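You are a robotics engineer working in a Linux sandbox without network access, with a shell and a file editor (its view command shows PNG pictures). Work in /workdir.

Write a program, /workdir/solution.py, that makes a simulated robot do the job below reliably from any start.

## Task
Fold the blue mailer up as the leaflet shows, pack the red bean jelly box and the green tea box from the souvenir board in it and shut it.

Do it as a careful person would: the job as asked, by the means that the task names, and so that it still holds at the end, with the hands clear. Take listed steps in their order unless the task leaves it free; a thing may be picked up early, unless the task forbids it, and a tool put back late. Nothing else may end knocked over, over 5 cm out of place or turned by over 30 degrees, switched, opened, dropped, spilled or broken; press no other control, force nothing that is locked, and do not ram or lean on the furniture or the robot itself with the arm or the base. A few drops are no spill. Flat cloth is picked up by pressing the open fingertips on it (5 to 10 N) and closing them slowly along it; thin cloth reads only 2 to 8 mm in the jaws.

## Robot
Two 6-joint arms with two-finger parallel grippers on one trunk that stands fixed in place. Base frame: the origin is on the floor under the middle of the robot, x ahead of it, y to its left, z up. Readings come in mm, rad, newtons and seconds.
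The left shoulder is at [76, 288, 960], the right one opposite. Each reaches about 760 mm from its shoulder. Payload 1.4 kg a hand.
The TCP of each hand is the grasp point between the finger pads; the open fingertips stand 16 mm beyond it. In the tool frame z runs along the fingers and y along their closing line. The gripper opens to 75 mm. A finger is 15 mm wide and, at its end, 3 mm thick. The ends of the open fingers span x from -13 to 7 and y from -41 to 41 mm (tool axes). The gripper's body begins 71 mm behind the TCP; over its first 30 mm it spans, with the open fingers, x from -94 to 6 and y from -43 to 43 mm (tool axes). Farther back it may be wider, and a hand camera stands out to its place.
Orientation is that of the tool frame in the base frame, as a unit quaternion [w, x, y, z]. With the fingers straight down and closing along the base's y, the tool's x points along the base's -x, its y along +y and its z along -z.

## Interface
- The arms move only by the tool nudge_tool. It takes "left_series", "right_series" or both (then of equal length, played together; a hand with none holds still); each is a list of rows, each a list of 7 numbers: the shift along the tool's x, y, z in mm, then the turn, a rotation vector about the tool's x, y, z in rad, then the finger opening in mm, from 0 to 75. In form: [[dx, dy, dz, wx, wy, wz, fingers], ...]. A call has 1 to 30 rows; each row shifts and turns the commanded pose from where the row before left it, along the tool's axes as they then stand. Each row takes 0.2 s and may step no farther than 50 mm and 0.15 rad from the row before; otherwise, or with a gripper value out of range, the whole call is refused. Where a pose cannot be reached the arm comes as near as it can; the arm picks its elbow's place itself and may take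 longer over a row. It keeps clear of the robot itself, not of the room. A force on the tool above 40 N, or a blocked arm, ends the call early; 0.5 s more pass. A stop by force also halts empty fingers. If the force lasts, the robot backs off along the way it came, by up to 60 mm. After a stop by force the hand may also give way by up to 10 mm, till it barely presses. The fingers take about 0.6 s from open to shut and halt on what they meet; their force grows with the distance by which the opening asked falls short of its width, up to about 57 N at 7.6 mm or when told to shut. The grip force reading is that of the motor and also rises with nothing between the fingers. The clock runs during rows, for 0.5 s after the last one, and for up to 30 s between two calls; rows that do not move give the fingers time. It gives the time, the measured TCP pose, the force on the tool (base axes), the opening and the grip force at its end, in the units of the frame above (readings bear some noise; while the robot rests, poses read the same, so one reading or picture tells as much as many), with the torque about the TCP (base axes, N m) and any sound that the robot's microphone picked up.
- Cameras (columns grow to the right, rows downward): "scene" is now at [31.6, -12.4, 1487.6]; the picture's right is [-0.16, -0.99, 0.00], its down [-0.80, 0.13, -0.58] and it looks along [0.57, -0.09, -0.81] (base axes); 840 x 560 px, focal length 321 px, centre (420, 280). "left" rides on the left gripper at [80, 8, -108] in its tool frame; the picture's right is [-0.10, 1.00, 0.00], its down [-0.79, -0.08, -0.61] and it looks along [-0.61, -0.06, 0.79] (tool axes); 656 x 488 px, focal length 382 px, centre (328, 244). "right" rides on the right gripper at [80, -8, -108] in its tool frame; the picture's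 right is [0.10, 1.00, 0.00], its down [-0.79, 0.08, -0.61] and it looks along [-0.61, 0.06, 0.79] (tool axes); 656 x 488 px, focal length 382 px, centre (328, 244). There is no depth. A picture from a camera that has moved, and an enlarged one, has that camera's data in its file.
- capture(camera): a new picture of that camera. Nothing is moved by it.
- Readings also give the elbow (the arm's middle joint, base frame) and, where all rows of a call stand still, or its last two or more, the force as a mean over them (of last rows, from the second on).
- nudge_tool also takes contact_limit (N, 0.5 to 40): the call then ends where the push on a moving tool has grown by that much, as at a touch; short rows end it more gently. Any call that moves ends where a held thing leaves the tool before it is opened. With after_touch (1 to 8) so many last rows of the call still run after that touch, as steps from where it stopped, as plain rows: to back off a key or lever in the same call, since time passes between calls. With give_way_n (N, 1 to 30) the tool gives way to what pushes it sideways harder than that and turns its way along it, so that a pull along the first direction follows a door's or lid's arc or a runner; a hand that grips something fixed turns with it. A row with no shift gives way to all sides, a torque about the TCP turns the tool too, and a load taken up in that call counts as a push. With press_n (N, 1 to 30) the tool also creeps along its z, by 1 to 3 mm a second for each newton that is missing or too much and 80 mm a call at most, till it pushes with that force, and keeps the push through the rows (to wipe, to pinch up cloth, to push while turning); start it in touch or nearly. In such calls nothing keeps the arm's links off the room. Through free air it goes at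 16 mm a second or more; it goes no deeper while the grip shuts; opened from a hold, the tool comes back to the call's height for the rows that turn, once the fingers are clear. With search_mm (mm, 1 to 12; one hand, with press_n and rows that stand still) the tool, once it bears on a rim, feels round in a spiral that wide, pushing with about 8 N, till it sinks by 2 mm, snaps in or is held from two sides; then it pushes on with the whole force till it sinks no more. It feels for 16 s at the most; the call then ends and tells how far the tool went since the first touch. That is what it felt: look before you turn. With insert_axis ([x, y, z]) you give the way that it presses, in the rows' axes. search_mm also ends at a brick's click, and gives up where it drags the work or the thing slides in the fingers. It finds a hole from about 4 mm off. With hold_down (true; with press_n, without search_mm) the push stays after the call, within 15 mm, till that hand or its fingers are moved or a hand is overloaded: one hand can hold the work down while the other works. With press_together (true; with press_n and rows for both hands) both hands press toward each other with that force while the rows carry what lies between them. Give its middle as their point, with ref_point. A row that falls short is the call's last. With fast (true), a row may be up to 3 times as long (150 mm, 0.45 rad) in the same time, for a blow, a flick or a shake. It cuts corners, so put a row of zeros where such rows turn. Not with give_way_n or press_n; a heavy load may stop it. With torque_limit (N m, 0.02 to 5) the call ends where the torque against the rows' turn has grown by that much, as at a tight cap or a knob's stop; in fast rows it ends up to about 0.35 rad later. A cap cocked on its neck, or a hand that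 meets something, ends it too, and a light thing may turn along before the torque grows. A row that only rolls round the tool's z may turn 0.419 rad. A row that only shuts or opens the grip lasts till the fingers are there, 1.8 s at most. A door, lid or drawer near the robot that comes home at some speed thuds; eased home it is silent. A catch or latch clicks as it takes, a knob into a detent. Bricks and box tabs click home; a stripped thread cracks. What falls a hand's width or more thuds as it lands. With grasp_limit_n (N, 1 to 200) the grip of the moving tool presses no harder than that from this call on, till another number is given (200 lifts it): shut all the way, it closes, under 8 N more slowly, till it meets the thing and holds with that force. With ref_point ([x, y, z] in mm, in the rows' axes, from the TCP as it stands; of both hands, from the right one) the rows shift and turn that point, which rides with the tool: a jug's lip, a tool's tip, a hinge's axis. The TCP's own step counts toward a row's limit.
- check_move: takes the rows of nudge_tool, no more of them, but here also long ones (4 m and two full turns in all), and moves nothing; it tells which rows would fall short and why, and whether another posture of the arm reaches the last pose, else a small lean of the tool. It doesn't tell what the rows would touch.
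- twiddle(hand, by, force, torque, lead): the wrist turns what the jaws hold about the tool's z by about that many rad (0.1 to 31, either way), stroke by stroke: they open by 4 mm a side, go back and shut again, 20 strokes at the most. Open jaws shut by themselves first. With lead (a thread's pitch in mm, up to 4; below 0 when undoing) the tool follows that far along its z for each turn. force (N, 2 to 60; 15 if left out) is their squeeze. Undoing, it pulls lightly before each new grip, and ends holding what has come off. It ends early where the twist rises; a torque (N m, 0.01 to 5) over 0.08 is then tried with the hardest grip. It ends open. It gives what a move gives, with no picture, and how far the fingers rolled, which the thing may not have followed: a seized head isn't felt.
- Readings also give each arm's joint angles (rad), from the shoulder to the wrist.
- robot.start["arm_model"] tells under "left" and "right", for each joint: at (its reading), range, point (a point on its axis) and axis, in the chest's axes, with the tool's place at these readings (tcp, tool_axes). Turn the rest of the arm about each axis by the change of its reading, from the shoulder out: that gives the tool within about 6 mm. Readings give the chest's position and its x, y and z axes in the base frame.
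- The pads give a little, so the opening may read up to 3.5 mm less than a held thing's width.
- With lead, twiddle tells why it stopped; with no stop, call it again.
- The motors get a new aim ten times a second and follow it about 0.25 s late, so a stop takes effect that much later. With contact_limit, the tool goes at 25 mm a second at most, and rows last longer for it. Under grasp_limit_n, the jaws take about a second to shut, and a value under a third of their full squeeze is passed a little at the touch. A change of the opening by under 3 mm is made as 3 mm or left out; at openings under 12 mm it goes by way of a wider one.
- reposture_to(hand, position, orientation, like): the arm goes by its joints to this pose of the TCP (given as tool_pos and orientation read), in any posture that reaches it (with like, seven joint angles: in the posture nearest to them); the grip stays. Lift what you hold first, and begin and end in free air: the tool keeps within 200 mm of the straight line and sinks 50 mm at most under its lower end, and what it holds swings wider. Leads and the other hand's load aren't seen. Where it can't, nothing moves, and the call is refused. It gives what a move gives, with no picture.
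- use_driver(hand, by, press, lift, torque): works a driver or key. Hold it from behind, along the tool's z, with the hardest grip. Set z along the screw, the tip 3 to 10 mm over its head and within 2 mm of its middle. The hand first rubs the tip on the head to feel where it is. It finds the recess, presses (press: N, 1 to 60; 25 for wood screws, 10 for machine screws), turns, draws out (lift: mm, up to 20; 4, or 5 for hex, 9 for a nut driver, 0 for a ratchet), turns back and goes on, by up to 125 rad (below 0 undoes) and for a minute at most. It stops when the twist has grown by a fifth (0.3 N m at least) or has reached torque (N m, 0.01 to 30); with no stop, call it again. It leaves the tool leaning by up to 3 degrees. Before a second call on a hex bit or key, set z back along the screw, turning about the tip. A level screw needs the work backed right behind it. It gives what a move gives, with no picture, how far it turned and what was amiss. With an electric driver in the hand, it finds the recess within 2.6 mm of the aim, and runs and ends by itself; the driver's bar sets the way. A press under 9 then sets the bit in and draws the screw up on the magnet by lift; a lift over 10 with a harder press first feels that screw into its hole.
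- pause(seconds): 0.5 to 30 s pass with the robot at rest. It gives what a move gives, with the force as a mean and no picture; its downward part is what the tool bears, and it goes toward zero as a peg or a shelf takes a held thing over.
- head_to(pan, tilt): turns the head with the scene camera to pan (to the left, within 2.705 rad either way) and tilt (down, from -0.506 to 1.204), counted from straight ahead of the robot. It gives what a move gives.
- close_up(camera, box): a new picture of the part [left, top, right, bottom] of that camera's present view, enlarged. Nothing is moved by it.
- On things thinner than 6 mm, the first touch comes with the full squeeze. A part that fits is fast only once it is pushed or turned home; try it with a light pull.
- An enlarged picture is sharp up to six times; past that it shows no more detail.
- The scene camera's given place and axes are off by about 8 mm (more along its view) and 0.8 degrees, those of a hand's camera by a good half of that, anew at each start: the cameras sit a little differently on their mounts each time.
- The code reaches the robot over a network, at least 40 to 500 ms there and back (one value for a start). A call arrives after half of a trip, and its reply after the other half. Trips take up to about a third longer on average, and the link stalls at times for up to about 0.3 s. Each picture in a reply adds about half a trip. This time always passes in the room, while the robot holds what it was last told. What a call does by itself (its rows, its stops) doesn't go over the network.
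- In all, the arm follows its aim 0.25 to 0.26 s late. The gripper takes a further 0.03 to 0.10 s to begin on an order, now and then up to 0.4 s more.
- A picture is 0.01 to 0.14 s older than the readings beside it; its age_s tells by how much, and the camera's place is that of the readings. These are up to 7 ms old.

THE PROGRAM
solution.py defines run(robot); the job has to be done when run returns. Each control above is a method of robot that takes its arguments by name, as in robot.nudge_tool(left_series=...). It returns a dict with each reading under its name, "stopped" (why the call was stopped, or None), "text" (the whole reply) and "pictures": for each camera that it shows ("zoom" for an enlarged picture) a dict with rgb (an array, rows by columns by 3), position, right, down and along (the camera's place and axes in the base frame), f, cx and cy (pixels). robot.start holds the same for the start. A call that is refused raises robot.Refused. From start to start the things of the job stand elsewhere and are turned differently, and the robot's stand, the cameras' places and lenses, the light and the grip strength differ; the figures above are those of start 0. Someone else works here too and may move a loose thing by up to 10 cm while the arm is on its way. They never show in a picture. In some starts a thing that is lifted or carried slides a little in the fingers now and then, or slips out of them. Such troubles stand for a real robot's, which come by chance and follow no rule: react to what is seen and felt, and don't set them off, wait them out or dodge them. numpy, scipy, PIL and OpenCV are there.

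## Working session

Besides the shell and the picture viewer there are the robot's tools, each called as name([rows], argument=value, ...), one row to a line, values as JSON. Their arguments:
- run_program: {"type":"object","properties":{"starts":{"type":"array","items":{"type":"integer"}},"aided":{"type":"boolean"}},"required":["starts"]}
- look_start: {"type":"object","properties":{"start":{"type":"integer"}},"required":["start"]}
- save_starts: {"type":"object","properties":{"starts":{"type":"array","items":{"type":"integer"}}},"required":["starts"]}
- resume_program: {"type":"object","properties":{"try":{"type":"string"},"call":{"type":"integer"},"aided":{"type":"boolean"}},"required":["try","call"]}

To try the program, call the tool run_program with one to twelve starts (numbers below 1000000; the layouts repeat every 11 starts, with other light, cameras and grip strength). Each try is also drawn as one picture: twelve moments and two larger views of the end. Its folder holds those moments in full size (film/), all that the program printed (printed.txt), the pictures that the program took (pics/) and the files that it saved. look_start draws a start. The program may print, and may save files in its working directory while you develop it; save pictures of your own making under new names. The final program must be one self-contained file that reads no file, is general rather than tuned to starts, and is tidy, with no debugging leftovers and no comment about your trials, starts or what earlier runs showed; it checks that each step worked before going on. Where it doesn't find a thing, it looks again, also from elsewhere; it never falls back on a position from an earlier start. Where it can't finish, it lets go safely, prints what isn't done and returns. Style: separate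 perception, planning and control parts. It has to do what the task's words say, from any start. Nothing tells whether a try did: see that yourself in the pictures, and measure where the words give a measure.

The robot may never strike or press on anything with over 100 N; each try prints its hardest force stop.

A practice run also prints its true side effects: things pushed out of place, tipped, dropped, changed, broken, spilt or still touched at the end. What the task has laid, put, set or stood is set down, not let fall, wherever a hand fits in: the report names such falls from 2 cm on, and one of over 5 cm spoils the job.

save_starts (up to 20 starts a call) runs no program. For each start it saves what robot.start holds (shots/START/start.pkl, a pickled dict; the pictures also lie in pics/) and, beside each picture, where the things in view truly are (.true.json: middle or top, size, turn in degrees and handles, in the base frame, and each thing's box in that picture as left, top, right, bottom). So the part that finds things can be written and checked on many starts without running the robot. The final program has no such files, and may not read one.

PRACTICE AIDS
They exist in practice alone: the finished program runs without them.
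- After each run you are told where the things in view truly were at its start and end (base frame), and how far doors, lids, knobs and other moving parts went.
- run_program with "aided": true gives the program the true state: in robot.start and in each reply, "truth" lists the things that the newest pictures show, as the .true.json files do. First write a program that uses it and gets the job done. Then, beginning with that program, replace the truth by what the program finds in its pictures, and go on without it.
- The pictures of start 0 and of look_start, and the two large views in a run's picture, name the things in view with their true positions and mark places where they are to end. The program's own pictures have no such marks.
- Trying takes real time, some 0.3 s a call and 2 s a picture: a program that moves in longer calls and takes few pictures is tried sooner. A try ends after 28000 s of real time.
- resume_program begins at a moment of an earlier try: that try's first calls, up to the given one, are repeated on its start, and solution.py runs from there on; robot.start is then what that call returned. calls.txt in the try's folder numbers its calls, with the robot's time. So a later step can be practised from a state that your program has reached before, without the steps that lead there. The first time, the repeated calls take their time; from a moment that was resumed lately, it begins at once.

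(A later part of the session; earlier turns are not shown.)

View /workdir/runs/090_start2000/film.png

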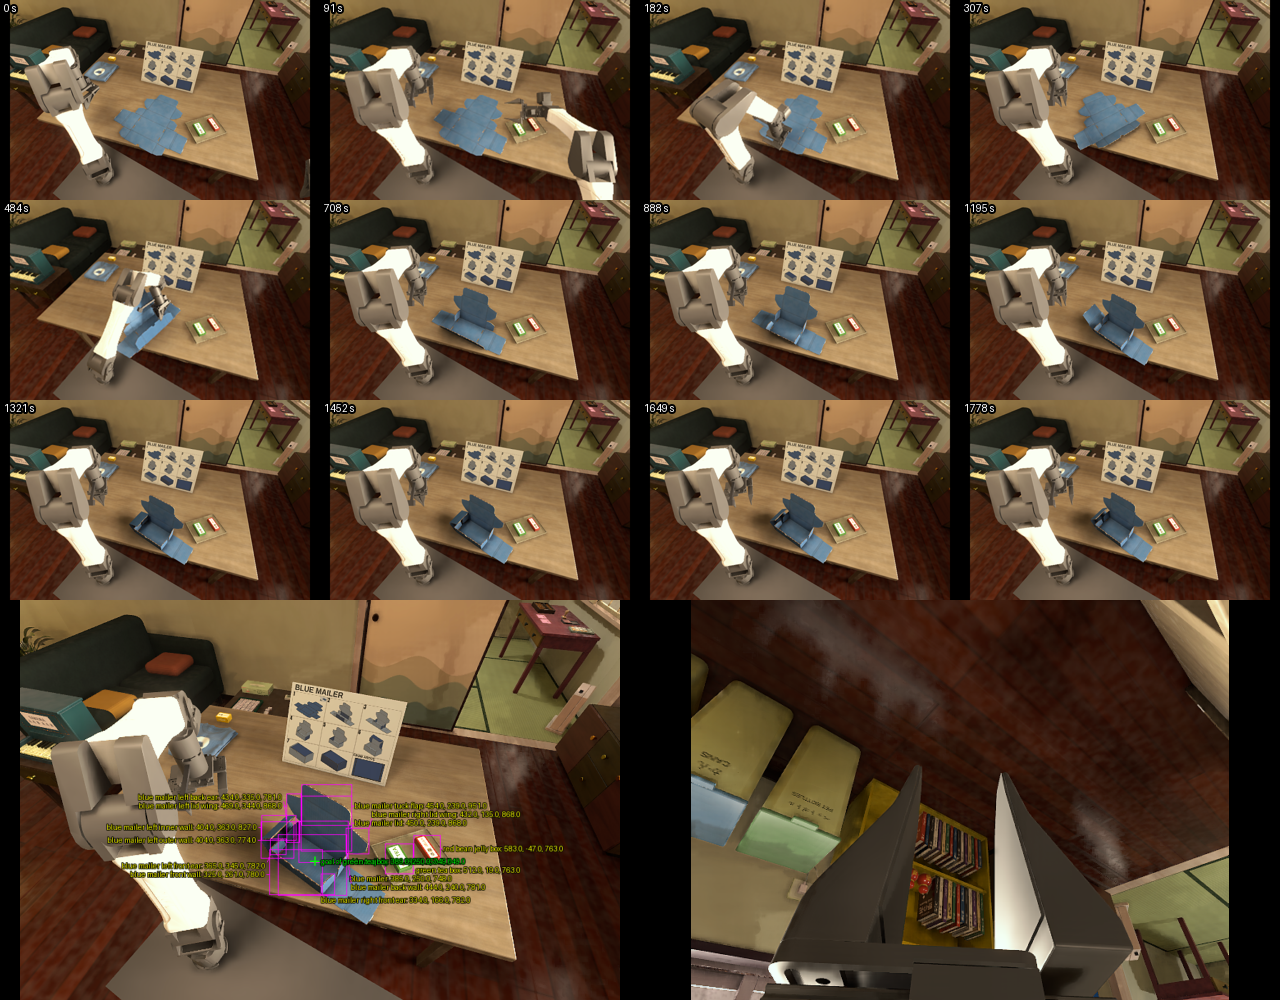

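```bash
cd /workdir && cp solution.py dev/sol_090.py && ls runs/090_start2000 && ls runs/090_start2000/pics | wc -l && tail -120 runs/090_start2000/calls.txt | cut -c1-200; cat src/80_job.py
```

```text
calls.txt
film
film.png
pics
printed.txt
solution.py
208
788 1559.7 s nudge_tool
789 1560.7 s nudge_tool
790 1561.7 s nudge_tool
791 1570.3 s pause
792 1572.4 s nudge_tool
793 1573.8 s nudge_tool
794 1575.9 s nudge_tool
795 1581.3 s nudge_tool
796 1588.0 s nudge_tool
797 1589.0 s nudge_tool
798 1589.1 s capture
799 1589.3 s close_up
800 1598.8 s nudge_tool
801 1600.0 s nudge_tool
802 1601.4 s nudge_tool
803 1602.2 s nudge_tool
804 1603.0 s nudge_tool
805 1604.7 s nudge_tool
806 1605.9 s nudge_tool
807 1606.9 s nudge_tool
808 1608.1 s nudge_tool
809 1611.0 s nudge_tool
810 1612.6 s nudge_tool
811 1613.5 s nudge_tool
812 1615.1 s nudge_tool
813 1617.7 s nudge_tool
814 1620.4 s nudge_tool
815 1621.4 s nudge_tool
816 1622.8 s nudge_tool
817 1623.8 s nudge_tool
818 1624.6 s nudge_tool
819 1625.8 s nudge_tool
820 1627.1 s nudge_tool
821 1627.9 s nudge_tool
822 1629.1 s nudge_tool
823 1629.9 s reposture_to
824 1630.7 s nudge_tool
825 1631.9 s nudge_tool
826 1634.2 s nudge_tool
827 1635.0 s reposture_to
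828 1635.8 s nudge_tool
829 1637.0 s nudge_tool
830 1638.9 s nudge_tool
831 1641.6 s nudge_tool
832 1647.5 s nudge_tool
833 1649.3 s nudge_tool
834 1649.4 s capture
835 1649.6 s close_up
836 1658.0 s nudge_tool
837 1659.1 s nudge_tool
838 1659.9 s nudge_tool
839 1660.7 s nudge_tool
840 1661.5 s nudge_tool
841 1662.3 s nudge_tool
842 1664.1 s nudge_tool
843 1669.6 s nudge_tool
844 1671.2 s nudge_tool
845 1672.2 s nudge_tool
846 1673.1 s nudge_tool
847 1674.1 s nudge_tool
848 1675.2 s nudge_tool
849 1683.8 s pause
850 1685.8 s nudge_tool
851 1687.3 s nudge_tool
852 1689.4 s nudge_tool
853 1690.2 s reposture_to
854 1695.6 s nudge_tool
855 1699.3 s nudge_tool
856 1699.3 s capture
857 1699.5 s close_up
858 1709.2 s nudge_tool
859 1710.2 s nudge_tool
860 1711.6 s nudge_tool
861 1712.5 s nudge_tool
862 1714.1 s nudge_tool
863 1715.3 s nudge_tool
864 1716.3 s nudge_tool
865 1717.7 s nudge_tool
866 1720.7 s nudge_tool
867 1722.4 s nudge_tool
868 1723.2 s nudge_tool
869 1724.0 s nudge_tool
870 1724.8 s nudge_tool
871 1726.2 s nudge_tool
872 1728.8 s nudge_tool
873 1731.4 s nudge_tool
874 1732.6 s nudge_tool
875 1733.4 s nudge_tool
876 1734.2 s nudge_tool
877 1735.7 s nudge_tool
878 1736.5 s nudge_tool
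879 1737.3 s nudge_tool
880 1738.5 s nudge_tool
881 1739.3 s nudge_tool
882 1740.1 s nudge_tool
883 1741.3 s nudge_tool
884 1742.1 s nudge_tool
885 1742.9 s nudge_tool
886 1743.8 s nudge_tool
887 1744.7 s reposture_to
888 1745.5 s nudge_tool
889 1746.7 s nudge_tool
890 1749.0 s nudge_tool
891 1749.8 s reposture_to
892 1750.6 s nudge_tool
893 1751.8 s nudge_tool
894 1753.7 s nudge_tool
895 1756.7 s nudge_tool
896 1762.8 s nudge_tool
897 1764.6 s nudge_tool
898 1764.7 s capture
899 1764.8 s close_up
900 1769.4 s nudge_tool
901 1770.6 s nudge_tool
902 1772.0 s nudge_tool
903 1772.9 s nudge_tool
904 1774.3 s nudge_tool
905 1775.7 s nudge_tool
906 1776.8 s nudge_tool
907 1777.8 s nudge_tool
# ---------------------------------------------------------------------------
# The job: look, and do the first thing that is not yet as the leaflet shows
# ---------------------------------------------------------------------------
TRIES = 7

Step = namedtuple("Step", "what station routes skill arguments", defaults=((),))


def survey(eyes, hands, mailer):
    """Calibrates both arms on the flat blank; returns the blank as the arms find it."""
    body, guess, sightings = eyes.body, mailer.frame, []
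    for hand in body.nearest_hands(guess.p):
        for pose in survey_poses(body.arms[hand], hands.room, mailer, hands.solid(hand)):
            if body.arms[hand].solve(pose)[1] < 0.07:
                continue
            hands.travel(hand, pose, 75, mailer)
            picture = eyes.hand_picture(hand)
            camera, information, share = register_blank(picture, mailer.frame.inverse() @ picture.camera,
                                                        (50, 40, 30, 20, 12, 8, 5, 3, 3), np.array([8.0, 15]))
            if share > 0.5:
                sightings.append(Sighting(hand, body.joints(hand), body.give(hand), picture.mount, camera, information))
                mailer = Mailer(calibrate(body.arms, sightings, guess))
        if sum(sighting.hand == hand for sighting in sightings) < 4:
            raise Trouble(f"the {hand} hand's camera did not find the mailer")
        hands.park(hand, mailer)
    return mailer


def get_ready(eyes, hands):
    """Finds the blank, calibrates the arms and the scene camera on it, and maps the table."""
    for hand in HANDS:
        hands.park(hand, Mailer(Frame()))
    seen = eyes.find_blank()
    before = eyes.view_of_blank(seen)
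    hands.room = Room(seen.frame.p[2])
    hands.room.things = balls(map_table(eyes.whole, seen)[1] + Z * 25, 20)
    blank = survey(eyes, hands, seen)
    after = eyes.view_of_blank(seen)
    card = seen.frame.local(seen.card().points)
    if not before or not after or np.abs(before.local(card) - after.local(card)).max() > 4:
        raise Trouble("the flat mailer did not lie still")
    eyes.align(blank.frame @ before.towards(after, 0.5))
    outline, rims = map_table(eyes.scene_picture(), blank)
    hands.room = Room(blank.frame.p[2], outline)
    hands.room.things = balls(rims + Z * 8, 0)
    return Job(eyes, hands, blank)


class Job(Skills):
    """Chooses each step from how the mailer and the boxes are seen to stand, so that a step that failed is done again."""

    def __init__(self, eyes, hands, mailer):
        super().__init__(eyes, hands, mailer)
        self.room, self.seen = hands.room, mailer
        self.loose = dict.fromkeys(GOODS)   # each box that is not packed, as last seen
        self.packed = {}                    # each packed box's corners in the mailer's frame
        self.tries, self.slides, self.dead_ends = Counter(), Counter(), Counter()
        self.plan = Planner(self.room, self.body.arms, self.tries)

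    def look(self):
        self.clear()
        self.mailer = self.seen = self.eyes.find_mailer(self.mailer, self.seen)
        self.latched = {side for side in self.latched if self.mailer.angles["outer" + SUFFIX[side]] > ROLLED}
        if len(self.latched) == 2:
            self.look_for_goods()

    def look_for_goods(self):
        m = self.mailer
        for name, last in list(self.loose.items()):
            if last and self.eyes.is_screened(last, m) and not self.tries[PACK + name]:
                continue
            likely = [m.frame.p, last.frame.p] if last else []
            good = self.eyes.find_good(name, likely, self.room.top(), m) or self.look_from_hands(name, likely)
            self.loose[name] = good
            if good and m.holds(good.frame.p):
                corners = m.frame.local(good.corners())
                leaves_room = corners[:, 1].min() > -47 and np.abs(corners[:, 0]).max() < 78        # for the lid's flaps
                if leaves_room or self.tries[PACK + name] > 3:
                    self.packed[name] = corners
                    del self.loose[name]

    def look_from_hands(self, name, likely):
        """Looks for a box with the hands' cameras, which also see into the mailer and behind it."""
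        m = self.mailer
        behind = m.frame.p + unit(m.frame.p * (X + Y)) * 150
        for spot in likely[::-1] + [behind, m.frame.p - Y * 300, m.frame.p + Y * 300]:
            for hand in self.body.nearest_hands(spot):
                with suppress(Trouble):
                    pose = viewpoint(self.body.arms[hand], self.room, m, self.hands.solid(hand), spot)
                    self.hands.travel(hand, pose, 75, m)
                    good = good_in(self.eyes.hand_picture(hand), name, self.room.top(), m)
                    self.clear()
                    if good:
                        return good
                    break

    def flap_step(self, name=None):
        """Raises a flap, or whichever is best for sliding the mailer by it."""
        station, name = FACING if name else None, name or self.plan.next_handle(self.mailer)
        return Step(RAISE + name, station, self.plan.prise_routes, self.prise, (name,))

    def wall_step(self):
        a, plan = self.mailer.angles, self.plan
        if not self.mailer.handles():
            return self.flap_step()
        if a["front"] <= RAISED:
            return self.flap_step("front")
        if a["tuck"] <= RAISED and a["back"] < 8:
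            return self.flap_step("tuck")
        if a["back"] < 40:
            return Step("lift the lid", FACING, plan.lift_routes, self.lift_lid)
        for wall, least, routes, skill in (("front", 64, plan.front_routes, self.fold_front),
                                           ("back", 71, plan.back_routes, self.fold_back)):
            ear = max(wall[0] + "earL", wall[0] + "earR", key=a.get)
            if a[wall] < least and a[ear] < 55:
                flatten = Step("flatten the ear " + ear, FACING, plan.sweep_routes, self.sweep, (ear, -5, 10))
                if a[ear] > 20 + 5 * self.tries[flatten.what]:          # it would prop its wall up
                    return flatten
                return Step(f"fold up the {wall} wall", FACING, routes, skill)
            upright = Step(f"set the {wall} wall upright", BROADSIDE, plan.true_routes, self.true_up, (wall,))
            if a[wall] < least - 4 - 8 * self.tries[upright.what]:
                return upright

    def side_step(self, sides):
        a, plan = self.mailer.angles, self.plan
        for name in (ear + SUFFIX[side] for ear in ("bear", "fear") for side in sides if a["outer" + SUFFIX[side]] < 30):
            if a[name] < 68:
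                return Step("fold in the ear " + name, BROADSIDE, plan.sweep_routes, self.sweep, (name, 143, 87))
        side = min(sides, key=lambda side: (a["outer" + SUFFIX[side]] < 30, a["wing" + SUFFIX[side]] > 24))
        wing = "wing" + SUFFIX[side]
        if a[wing] > 24:                                                # it would be in the side wall's way
            return Step("bend back the lid's " + wing, BROADSIDE, plan.sweep_routes, self.sweep, (wing, -25, 12))
        if a["outer" + SUFFIX[side]] < 30:
            return Step("raise the side wall " + SUFFIX[side], BROADSIDE, plan.raise_routes, self.raise_side, (side,))
        roll = Step("roll the side wall " + SUFFIX[side], BROADSIDE, plan.roll_routes, self.roll_side, (side,))
        upright = Step("set the back wall upright", BROADSIDE, plan.true_routes, self.true_up, ("back",))
        sags = len(sides) == 2 and a["back"] < 86
        return upright if sags and self.tries[upright.what] < self.tries[roll.what] + 3 else roll

    def pack_step(self):
        a, plan = self.mailer.angles, self.plan
        if a["lid"] > 14 and a["tuck"] < 52 and (self.loose or min(a["wingL"], a["wingR"]) < 60):
            return Step("open the lid", ASLANT, plan.open_routes, self.open_lid)
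        for good in filter(None, self.loose.values()):
            berth = plan.berth(self.mailer, good, self.loose.values(), self.packed.values())
            return Step(PACK + good.name, ASLANT, plan.pack_routes, self.pack, (good, berth))
        if self.loose:
            raise Trouble("could not find the " + " or the ".join(self.loose))

    def lid_step(self):
        m, a, plan = self.mailer, self.mailer.angles, self.plan
        _, y, z = m.frame.local(m.around("tuck", 0, LENGTH["tuck"], a["tuck"]))
        if y > -56 and z < 66:                                          # the tuck flap's edge is behind the front wall
            shut = Step("shut the lid", None, plan.shut_routes, self.shut)
            return None if self.pressed_home and a["lid"] >= (87 if self.tries[shut.what] < 2 else 82) else shut
        for name in ("wingL", "wingR"):
            if a[name] < 86 and a["lid"] < 20:
                return Step("fold in the lid's " + name, ASLANT, plan.wing_routes, self.sweep, (name, 162, 98))
        if a["tuck"] < 52:
            return Step("bend the tuck flap", ASLANT, plan.bend_routes, self.bend_tuck)
        return Step("tuck the lid in", ASLANT, plan.tuck_routes, self.tuck_in)

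    def next_step(self):
        sides = [side for side in (-1, 1) if side not in self.latched]
        if sides:
            return len(sides) == 2 and self.wall_step() or self.side_step(sides)
        return self.pack_step() or self.lid_step()

    def attempt(self, step):
        """Does a step, or first slides the mailer to where the arms can do it."""
        m, slides = self.mailer, self.slides[step.what]
        self.room.slack = 6 * self.dead_ends[step.what]
        route = cheapest(step.routes(m, *step.arguments))
        cost = route.cost + self.plan.awkwardness(m, [m.frame], 0)[0]
        if step.station and cost > 8 + 2 * slides and slides < TRIES:
            way = self.plan.better_way(m, step, cost + 6 - 3 * slides)
            if way:
                self.slides[step.what] += 1
                route, end = self.plan.slide_route(m, way)
                return self.slide(route, end) if math.isfinite(route.cost) else self.attempt(self.flap_step())
        self.tries[step.what] += 1
        if not math.isfinite(route.cost):
            self.dead_ends[step.what] += 1
            raise Trouble("no way was found")
        step.skill(route, *step.arguments)

    def work(self):
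        self.look_for_goods()
        self.look()
        while step := self.next_step():
            if self.tries[step.what] >= TRIES:
                raise Trouble("could not " + step.what)
            try:
                self.attempt(step)
            except Trouble as trouble:
                print(f"Trying to {step.what}: {trouble}")
                self.jams[step.what] += "force" in str(trouble)
                self.let_go()
            self.look()

    def undone(self):
        parts = ["the mailer is not folded up"] * (len(self.latched) < 2)
        return ", ".join(parts + [f"the {name} is not packed" for name in self.loose] + ["the lid is not shut"])


def run(robot):
    body = Body(robot)
    eyes, hands = Eyes(body), Hands(body, Room(USUAL_TABLE + 60))
    job = Job(eyes, hands, Mailer(Frame()))
    try:
        for _ in range(3):
            try:
                job = get_ready(eyes, hands)
                break
            except Trouble as trouble:
                print(f"Trying to survey the flat mailer: {trouble}")
        else:
            raise Trouble("could not survey the flat mailer")
        job.work()
        print("The mailer is folded up, packed and shut.")
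    except (Trouble, robot.Refused) as trouble:
        job.let_go()
        job.clear()
        print(f"Gave up ({trouble}): {job.undone()}.")
```

```bash
cd /workdir && ls runs/090_start2000/pics | grep png | tail -60 | tr '\n' ' '; grep -n -E "capture|close_up|pause" runs/090_start2000/calls.txt | tail -60 | tr '\n' ';'; echo; cat src/66_skills.py
```

```text
178_scene.png 179_zoom.png 198_scene.png 199_zoom.png 217_scene.png 218_zoom.png 231_scene.png 232_zoom.png 259_scene.png 260_zoom.png 274_scene.png 275_zoom.png 297_scene.png 298_zoom.png 313_scene.png 314_zoom.png 343_scene.png 344_zoom.png 355_scene.png 356_zoom.png 381_scene.png 382_zoom.png 414_scene.png 415_zoom.png 442_scene.png 443_zoom.png 475_scene.png 476_zoom.png 491_scene.png 492_zoom.png 526_scene.png 527_zoom.png 551_scene.png 552_zoom.png 576_scene.png 577_zoom.png 601_scene.png 602_zoom.png 616_scene.png 617_zoom.png 632_scene.png 633_zoom.png 678_scene.png 679_zoom.png 700_scene.png 701_zoom.png 746_scene.png 747_zoom.png 769_scene.png 770_zoom.png 818_scene.png 819_zoom.png 843_scene.png 844_zoom.png 879_scene.png 880_zoom.png 901_scene.png 902_zoom.png 943_scene.png 944_zoom.png 262:262 506.5 s capture;263:263 506.7 s close_up;277:277 558.2 s capture;278:278 558.3 s close_up;306:306 617.2 s capture;307:307 617.4 s close_up;318:318 649.2 s capture;319:319 649.3 s close_up;336:336 691.8 s pause;343:343 708.0 s capture;344:344 708.1 s close_up;369:369 755.9 s pause;375:375 770.0 s capture;376:376 770.2 s close_up;395:395 809.9 s pause;402:402 826.1 s capture;403:403 826.3 s close_up;427:427 872.2 s pause;434:434 888.1 s capture;435:435 888.3 s close_up;450:450 914.8 s capture;451:451 915.0 s close_up;475:475 962.5 s pause;484:484 982.7 s capture;485:485 982.9 s close_up;503:503 1020.3 s pause;509:509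 1034.5 s capture;510:510 1034.6 s close_up;527:527 1071.6 s pause;534:534 1087.2 s capture;535:535 1087.3 s close_up;553:553 1125.0 s pause;559:559 1138.6 s capture;560:560 1138.8 s close_up;574:574 1169.5 s capture;575:575 1169.7 s close_up;590:590 1195.0 s capture;591:591 1195.2 s close_up;635:635 1269.7 s capture;636:636 1269.8 s close_up;650:650 1304.3 s pause;657:657 1320.6 s capture;658:658 1320.8 s close_up;702:702 1400.6 s capture;703:703 1400.7 s close_up;718:718 1435.2 s pause;725:725 1451.6 s capture;726:726 1451.8 s close_up;773:773 1534.1 s capture;774:774 1534.2 s close_up;791:791 1570.3 s pause;798:798 1589.1 s capture;799:799 1589.3 s close_up;834:834 1649.4 s capture;835:835 1649.6 s close_up;849:849 1683.8 s pause;856:856 1699.3 s capture;857:857 1699.5 s close_up;898:898 1764.7 s capture;899:899 1764.8 s close_up;
class Skills:
    """What the hands can do with the mailer. Each skill carries out one planned route and notes what it meant to change."""

    def __init__(self, eyes, hands, mailer):
        self.eyes, self.hands, self.body = eyes, hands, hands.body
        self.mailer = mailer
        self.latched, self.pressed_home = set(), False
        self.jams = Counter()               # how often each step was stopped by force
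        self.holder, self.parting = "right", []
        self.doubted = np.zeros(3)          # where a hand's camera last missed a box

    # Taking hold and letting go.

    def take(self, hand, aims):
        """Pinches a flap: over it, astride it, and with it in line with the fingers."""
        body = self.body
        self.hands.reach(hand, aims[0], self.mailer)
        body.settle(hand)
        body.move({hand: [aims[1]]}, step=10, grasp_limit_n=200)
        body.move({hand: [Aim(grip=aims[1].grip - 15 if aims[1].grip > 26 else 0)]}, wait=1)
        body.move({hand: [aims[2]]}, step=10, wait=1)
        if body.opening(hand) < 1:
            raise Trouble("the flap is not between the fingers")

    def hold_for(self, route):
        """Holds the mailer for a route; returns the working hand and its aims."""
        _, hand, aims, hold = route
        self.holder = OTHER[hand]
        if len(hold) == 1:
            self.hands.reach(self.holder, hold[0], self.mailer, exactly=True)
        else:
            self.take(self.holder, hold)
            self.body.move({self.holder: hold[3:4]})
            self.mailer = self.mailer.bent({"front": UPRIGHT})
        self.parting = hold[4:]
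        drift = self.body.miss(self.holder) * (X + Y)
        self.mailer = self.mailer.moved(self.mailer.frame.shifted(drift))
        return hand, [aim._replace(pose=aim.pose.shifted(drift)) for aim in aims]

    def begin(self, route):
        """Holds the mailer and brings the working hand to its first aim."""
        hand, aims = self.hold_for(route)
        self.hands.reach(hand, aims[0], self.mailer)
        self.body.settle(hand)
        return hand, aims

    def leave(self, hand, angles):
        self.mailer = self.mailer.bent(angles)
        self.hands.leave(hand, self.mailer)

    def end(self, hand, angles):
        """Takes first the working hand and then the holding one off the mailer."""
        self.leave(hand, angles)
        if self.parting:
            self.body.relax(self.holder)
            self.body.move({self.holder: [Aim(grip=self.parting[0].grip), Aim(), *self.parting]}, step=10)
        self.hands.leave(self.holder, self.mailer)

    def let_go(self, hands=HANDS):
        """Frees the hands from their work: first the one that does not hold the mailer down."""
        body = self.body
        for hand in sorted(hands, key=lambda hand: hand == self.holder):
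            with suppress(Trouble):
                body.relax(hand)
                wider = min(75, body.opening(hand) + 16 * (body.opening(hand) > 1))
                body.move({hand: [Aim(grip=wider)]}, wait=2, grasp_limit_n=200)
                self.hands.leave(hand, self.mailer)

    def clear(self):
        """Parks both arms; one may have to make way for the other."""
        waiting = [OTHER[self.holder], self.holder]
        for _ in range(4):
            for hand in list(waiting):
                with suppress(Trouble):
                    self.hands.park(hand, self.mailer)
                    waiting.remove(hand)
            if not waiting:
                return
            self.let_go(waiting)

    def slide(self, route, end):
        """Slides the mailer over the table by a raised flap."""
        body = self.body
        _, hand, aims, _ = route
        self.take(hand, aims)
        body.move({hand: aims[3:-2]}, step=20)
        body.settle(hand, 4, 2, math.inf)
        self.mailer = self.mailer.moved(end)
        body.relax(hand)
        body.move({hand: [aims[-2]._replace(grip=aims[-2].grip - 12), *aims[-2:]]}, step=10)
        self.hands.leave(hand, self.mailer)

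    # The front and back walls and their ears.

    def prise(self, route, name):
        """Raises a flat panel: one fingertip presses beside the crease, the other takes the edge, and the hand rolls."""
        body = self.body
        _, hand, aims, _ = route
        self.hands.reach(hand, aims[0], self.mailer, exactly=True)
        share = body.press(hand, aims[1].push * Z, 36 - 3 * self.jams[RAISE + name])
        aims = [aim._replace(push=aim.push * share) for aim in aims]
        body.move({hand: [aims[1]]}, wait=1, grasp_limit_n=12)
        body.move({hand: [Aim(grip=0)]}, wait=2)
        snug = max(body.opening(hand), LENGTH[name]) - 5.5
        body.move({hand: [aim._replace(grip=grip) for aim, grip in zip(aims[2:], (0, 0, snug, snug))]}, step=22)
        last = body.drives[hand].pose
        away = last.shifted(Z * 5 - last.R[:, 2] * 10)
        body.move({hand: [Aim(last, 75, NO_PUSH), Aim(away)]}, step=8, grasp_limit_n=200)
        self.leave(hand, {name: 19})

    def lift_lid(self, route):
        """Takes the lid by its raised tuck flap and draws it up, taut, so that the back wall rises with it."""
        body = self.body
        hand, aims = self.hold_for(route)
        self.take(hand, aims)
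        body.move({hand: aims[3:6]}, step=12)
        body.move({hand: aims[6:-4]}, step=12)
        body.move({hand: [Aim(push=NO_PUSH)]})
        body.pause(8)
        body.move({hand: aims[-4:]}, step=15)
        self.end(hand, {"back": 66, "tuck": 5})

    def overbend(self, hand, name, way, under):
        """Presses a wall, whose ears by now bear on the side panels, just so far over and keeps it there for a while."""
        body, force, held = self.body, 8, 0
        while held < 5:
            body.move({hand: [Aim(push=way * force)]}, wait=5)
            _, y, z = self.mailer.crease(name).local(body.pose(hand)(body.drives[hand].at))
            lack = OVERBEND - math.degrees(math.atan2(z, y) + under / math.hypot(y, z))
            if force > 8 and lack > 24:         # an ear props it up: more force would only slide the fingers down it
                return body.pause(6)
            held += lack < 2.5 or force == 19 or held > 0
            force = np.clip(force + np.clip(lack - 1, -4, 2.5), 3, 19)

    def fold_front(self, route):
        """Takes the raised front wall by its edge, folds it right over and presses it down."""
        body = self.body
        _, hand, aims, _ = route
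        self.take(hand, aims)
        body.move({hand: aims[3:8]}, step=20)
        body.move({hand: aims[8:11]}, step=15, wait=1, grasp_limit_n=8)
        self.overbend(hand, "front", -Z, 1.5)
        body.move({hand: aims[11:]}, step=10, grasp_limit_n=200)
        self.leave(hand, {"front": 78})

    def fold_back(self, route):
        """A fingertip pushes the back wall over from behind, so far that it springs back no more than to upright."""
        body = self.body
        hand, aims = self.begin(route)
        body.follow(hand, aims[1:2], within=4)
        body.move({hand: aims[2:-3]}, step=15)
        self.overbend(hand, "back", unit(unit(aims[-4].push) - Z), 4)
        body.move({hand: aims[-3:]}, step=15)
        self.end(hand, {"back": SET * OVERBEND})

    def true_up(self, route, name):
        """Pushes a wall that has sagged until its ears stand on the floor."""
        body = self.body
        hand, aims = self.begin(route)
        body.follow(hand, aims[1:3], within=3)
        body.move({hand: aims[3:4]}, step=8)
        body.pause(8)
        body.move({hand: aims[4:]}, step=4)
        self.end(hand, {name: UPRIGHT})

    def sweep(self, route, name, _, rest):
        """A fingertip sweeps an ear or a wing round, past the angle at which it is to rest."""
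        body = self.body
        hand, aims = self.begin(route)
        body.follow(hand, aims[1:-2], within=4)
        body.pause(8)
        body.move({hand: aims[-2:]}, step=10)
        self.end(hand, {name: rest})

    # The side walls.

    def raise_side(self, route, side):
        """One hand tips the mailer up by its front wall, so that a fingertip of the other gets under a side wall."""
        body, up = self.body, self.mailer.frame.R @ [0, 4, 30]
        hand, aims = self.begin(route)
        down = body.drives[self.holder].pose
        body.move({self.holder: [Aim(push=NO_PUSH), Aim(down.shifted(up))]}, step=8)
        body.settle(self.holder, 3, 4, 25)
        body.follow(hand, aims[1:2])
        body.move({hand: aims[2:3], self.holder: [Aim(down), Aim(push=-Z * 8)]}, step=6)
        body.move({hand: aims[3:-2]}, step=12)
        body.pause(8)
        body.move({hand: aims[-2:]}, step=12)
        self.end(hand, {"outer" + SUFFIX[side]: 50})

    def roll_side(self, route, side):
        """Rolls a raised side wall over the ears and squeezes it until its tabs click home."""
        body = self.body
        hand, aims = self.begin(route)
        body.clicked = False
        body.follow(hand, aims[1:-2], within=4)
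        low = aims[-2].pose.shifted(-Z * 7)
        for attempt in range(3):
            if attempt:
                body.relax(hand)
                body.move({hand: [Aim(grip=30), aims[-3]._replace(push=-Z * 4 * attempt)]}, wait=1, grasp_limit_n=200)
            body.move({hand: [Aim(low, 10, -Z * 4), Aim(grip=0)]}, step=8, wait=2)
            if not body.clicked and body.opening(hand) < 11:
                body.move({hand: [Aim(), Aim(), Aim(push=-Z * 20)]}, wait=5, grasp_limit_n=7)
            if body.clicked:
                break
        if body.clicked or self.mailer.angles["outer" + SUFFIX[side]] > ROLLED:
            self.latched.add(side)
        body.relax(hand)
        body.move({hand: [Aim(grip=30), aims[-2], aims[-1]]}, step=15, grasp_limit_n=200)
        self.end(hand, {part + SUFFIX[side]: 90 for part in ("outer", "top", "inner")} | {"front": UPRIGHT})

    # The boxes.

    def pick(self, hand, aims, good):
        body = self.body
        self.hands.reach(hand, aims[0], self.mailer)
        body.settle(hand)
        trusted = self.mailer.holds(good.frame.p) or np.linalg.norm(good.frame.p - self.doubted) < 5
        if not trusted and not self.eyes.is_under_hand(hand, good):
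            self.doubted = good.frame.p
            raise Trouble("the box is not where it was seen")
        body.follow(hand, aims[1:2], within=2)
        body.move({hand: [Aim(grip=min(aims[1].grip, max(good.size[1:]) + 14))]})
        body.move({hand: [Aim(grip=0)]}, wait=9, grasp_limit_n=6)

    def check_held(self, hand, good):
        if not 12 < self.body.opening(hand) < max(good.size[1:]) + 10:
            raise Trouble("the box is not in the fingers as it should be")

    def set_down(self, hand, pose):
        body = self.body
        body.move({hand: [Aim(pose), Aim(push=-Z * 3)]}, step=6)
        release = Aim(pose, min(75, body.opening(hand) + 10), NO_PUSH)
        body.move({hand: [release, Aim(), Aim(), Aim(pose.shifted(Z * 80))]}, step=10, grasp_limit_n=200)

    def pack(self, route, good, _):
        """Takes a box gently by its sides and sets it down in the mailer, or back where it was if it can't get there."""
        m, body = self.mailer, self.body
        _, hand, aims, _ = route
        self.pick(hand, aims, good)
        off = Frame(aims[1].pose.local(body.pose(hand).p) * (X + Z))
        taken, lifted, gate, over, low, berth = (aim.pose @ off for aim in aims[1:7])
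        load = taken.local(good.skin())
        try:
            self.check_held(hand, good)
            body.move({hand: [Aim(lifted)]}, step=12, wait=2)
            self.check_held(hand, good)
            self.hands.carry(hand, gate, load, m)
            for pose in (over, low):
                self.check_held(hand, good)
                body.follow(hand, [Aim(pose)], within=2)
            self.check_held(hand, good)
        except Trouble:
            if body.opening(hand) > 12:
                body.relax(hand)
                body.move({hand: [Aim(body.pose(hand).shifted(Z * (gate.p[2] - body.pose(hand).p[2])))]}, step=12)
                self.hands.carry(hand, lifted, load, m)
                self.set_down(hand, taken)
            raise
        self.set_down(hand, berth)
        self.hands.leave(hand, m)

    # The lid.

    def open_lid(self, route):
        """Takes a lid that leans over the mailer by its tuck flap and sets it upright."""
        body = self.body
        hand, aims = self.hold_for(route)
        self.take(hand, aims)
        body.move({hand: aims[3:-2]}, step=15)
        body.pause(4)
        body.move({hand: aims[-2:]}, step=10)
        self.end(hand, {"lid": 0})

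    def bend_tuck(self, route):
        """The jaws turn the tuck flap as far as the wrist allows, then open and push its edge on round."""
        body = self.body
        hand, aims = self.hold_for(route)
        self.take(hand, aims)
        body.move({hand: aims[3:6]}, step=15)
        body.pause(6)
        body.move({hand: aims[6:8]}, step=15, wait=1)
        for aim in aims[8:12]:
            body.move({hand: [aim]}, step=8)
        body.settle(hand, 3, 2, 25)
        body.pause(4)
        body.move({hand: aims[12:]}, step=10)
        self.end(hand, TUCK_BENT)

    def tuck_in(self, route):
        """The jaws, astride the lid's front edge, squeeze the tuck flap in and lead it down behind the front wall."""
        body = self.body
        hand, aims = self.begin(route)
        body.follow(hand, aims[1:-2], within=2.5)
        body.pause(5)
        body.move({hand: aims[-2:]}, step=8)
        self.end(hand, {"lid": 68, "tuck": 104})

    def shut(self, route):
        """Presses the lid home."""
        body = self.body
        _, hand, aims, _ = route
        self.hands.reach(hand, aims[0], self.mailer)
        body.settle(hand)
        body.move({hand: [aims[1], aims[2]._replace(push=-Z * 4), Aim(push=-Z * 12)]}, step=6, wait=3)
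        self.pressed_home = self.mailer.frame.local(body.pose(hand)(TIP))[2] < 72
        body.pause(8)
        body.move({hand: [Aim(push=NO_PUSH), aims[3]]}, step=8)
        self.leave(hand, {"lid": 90, "tuck": 90})
```

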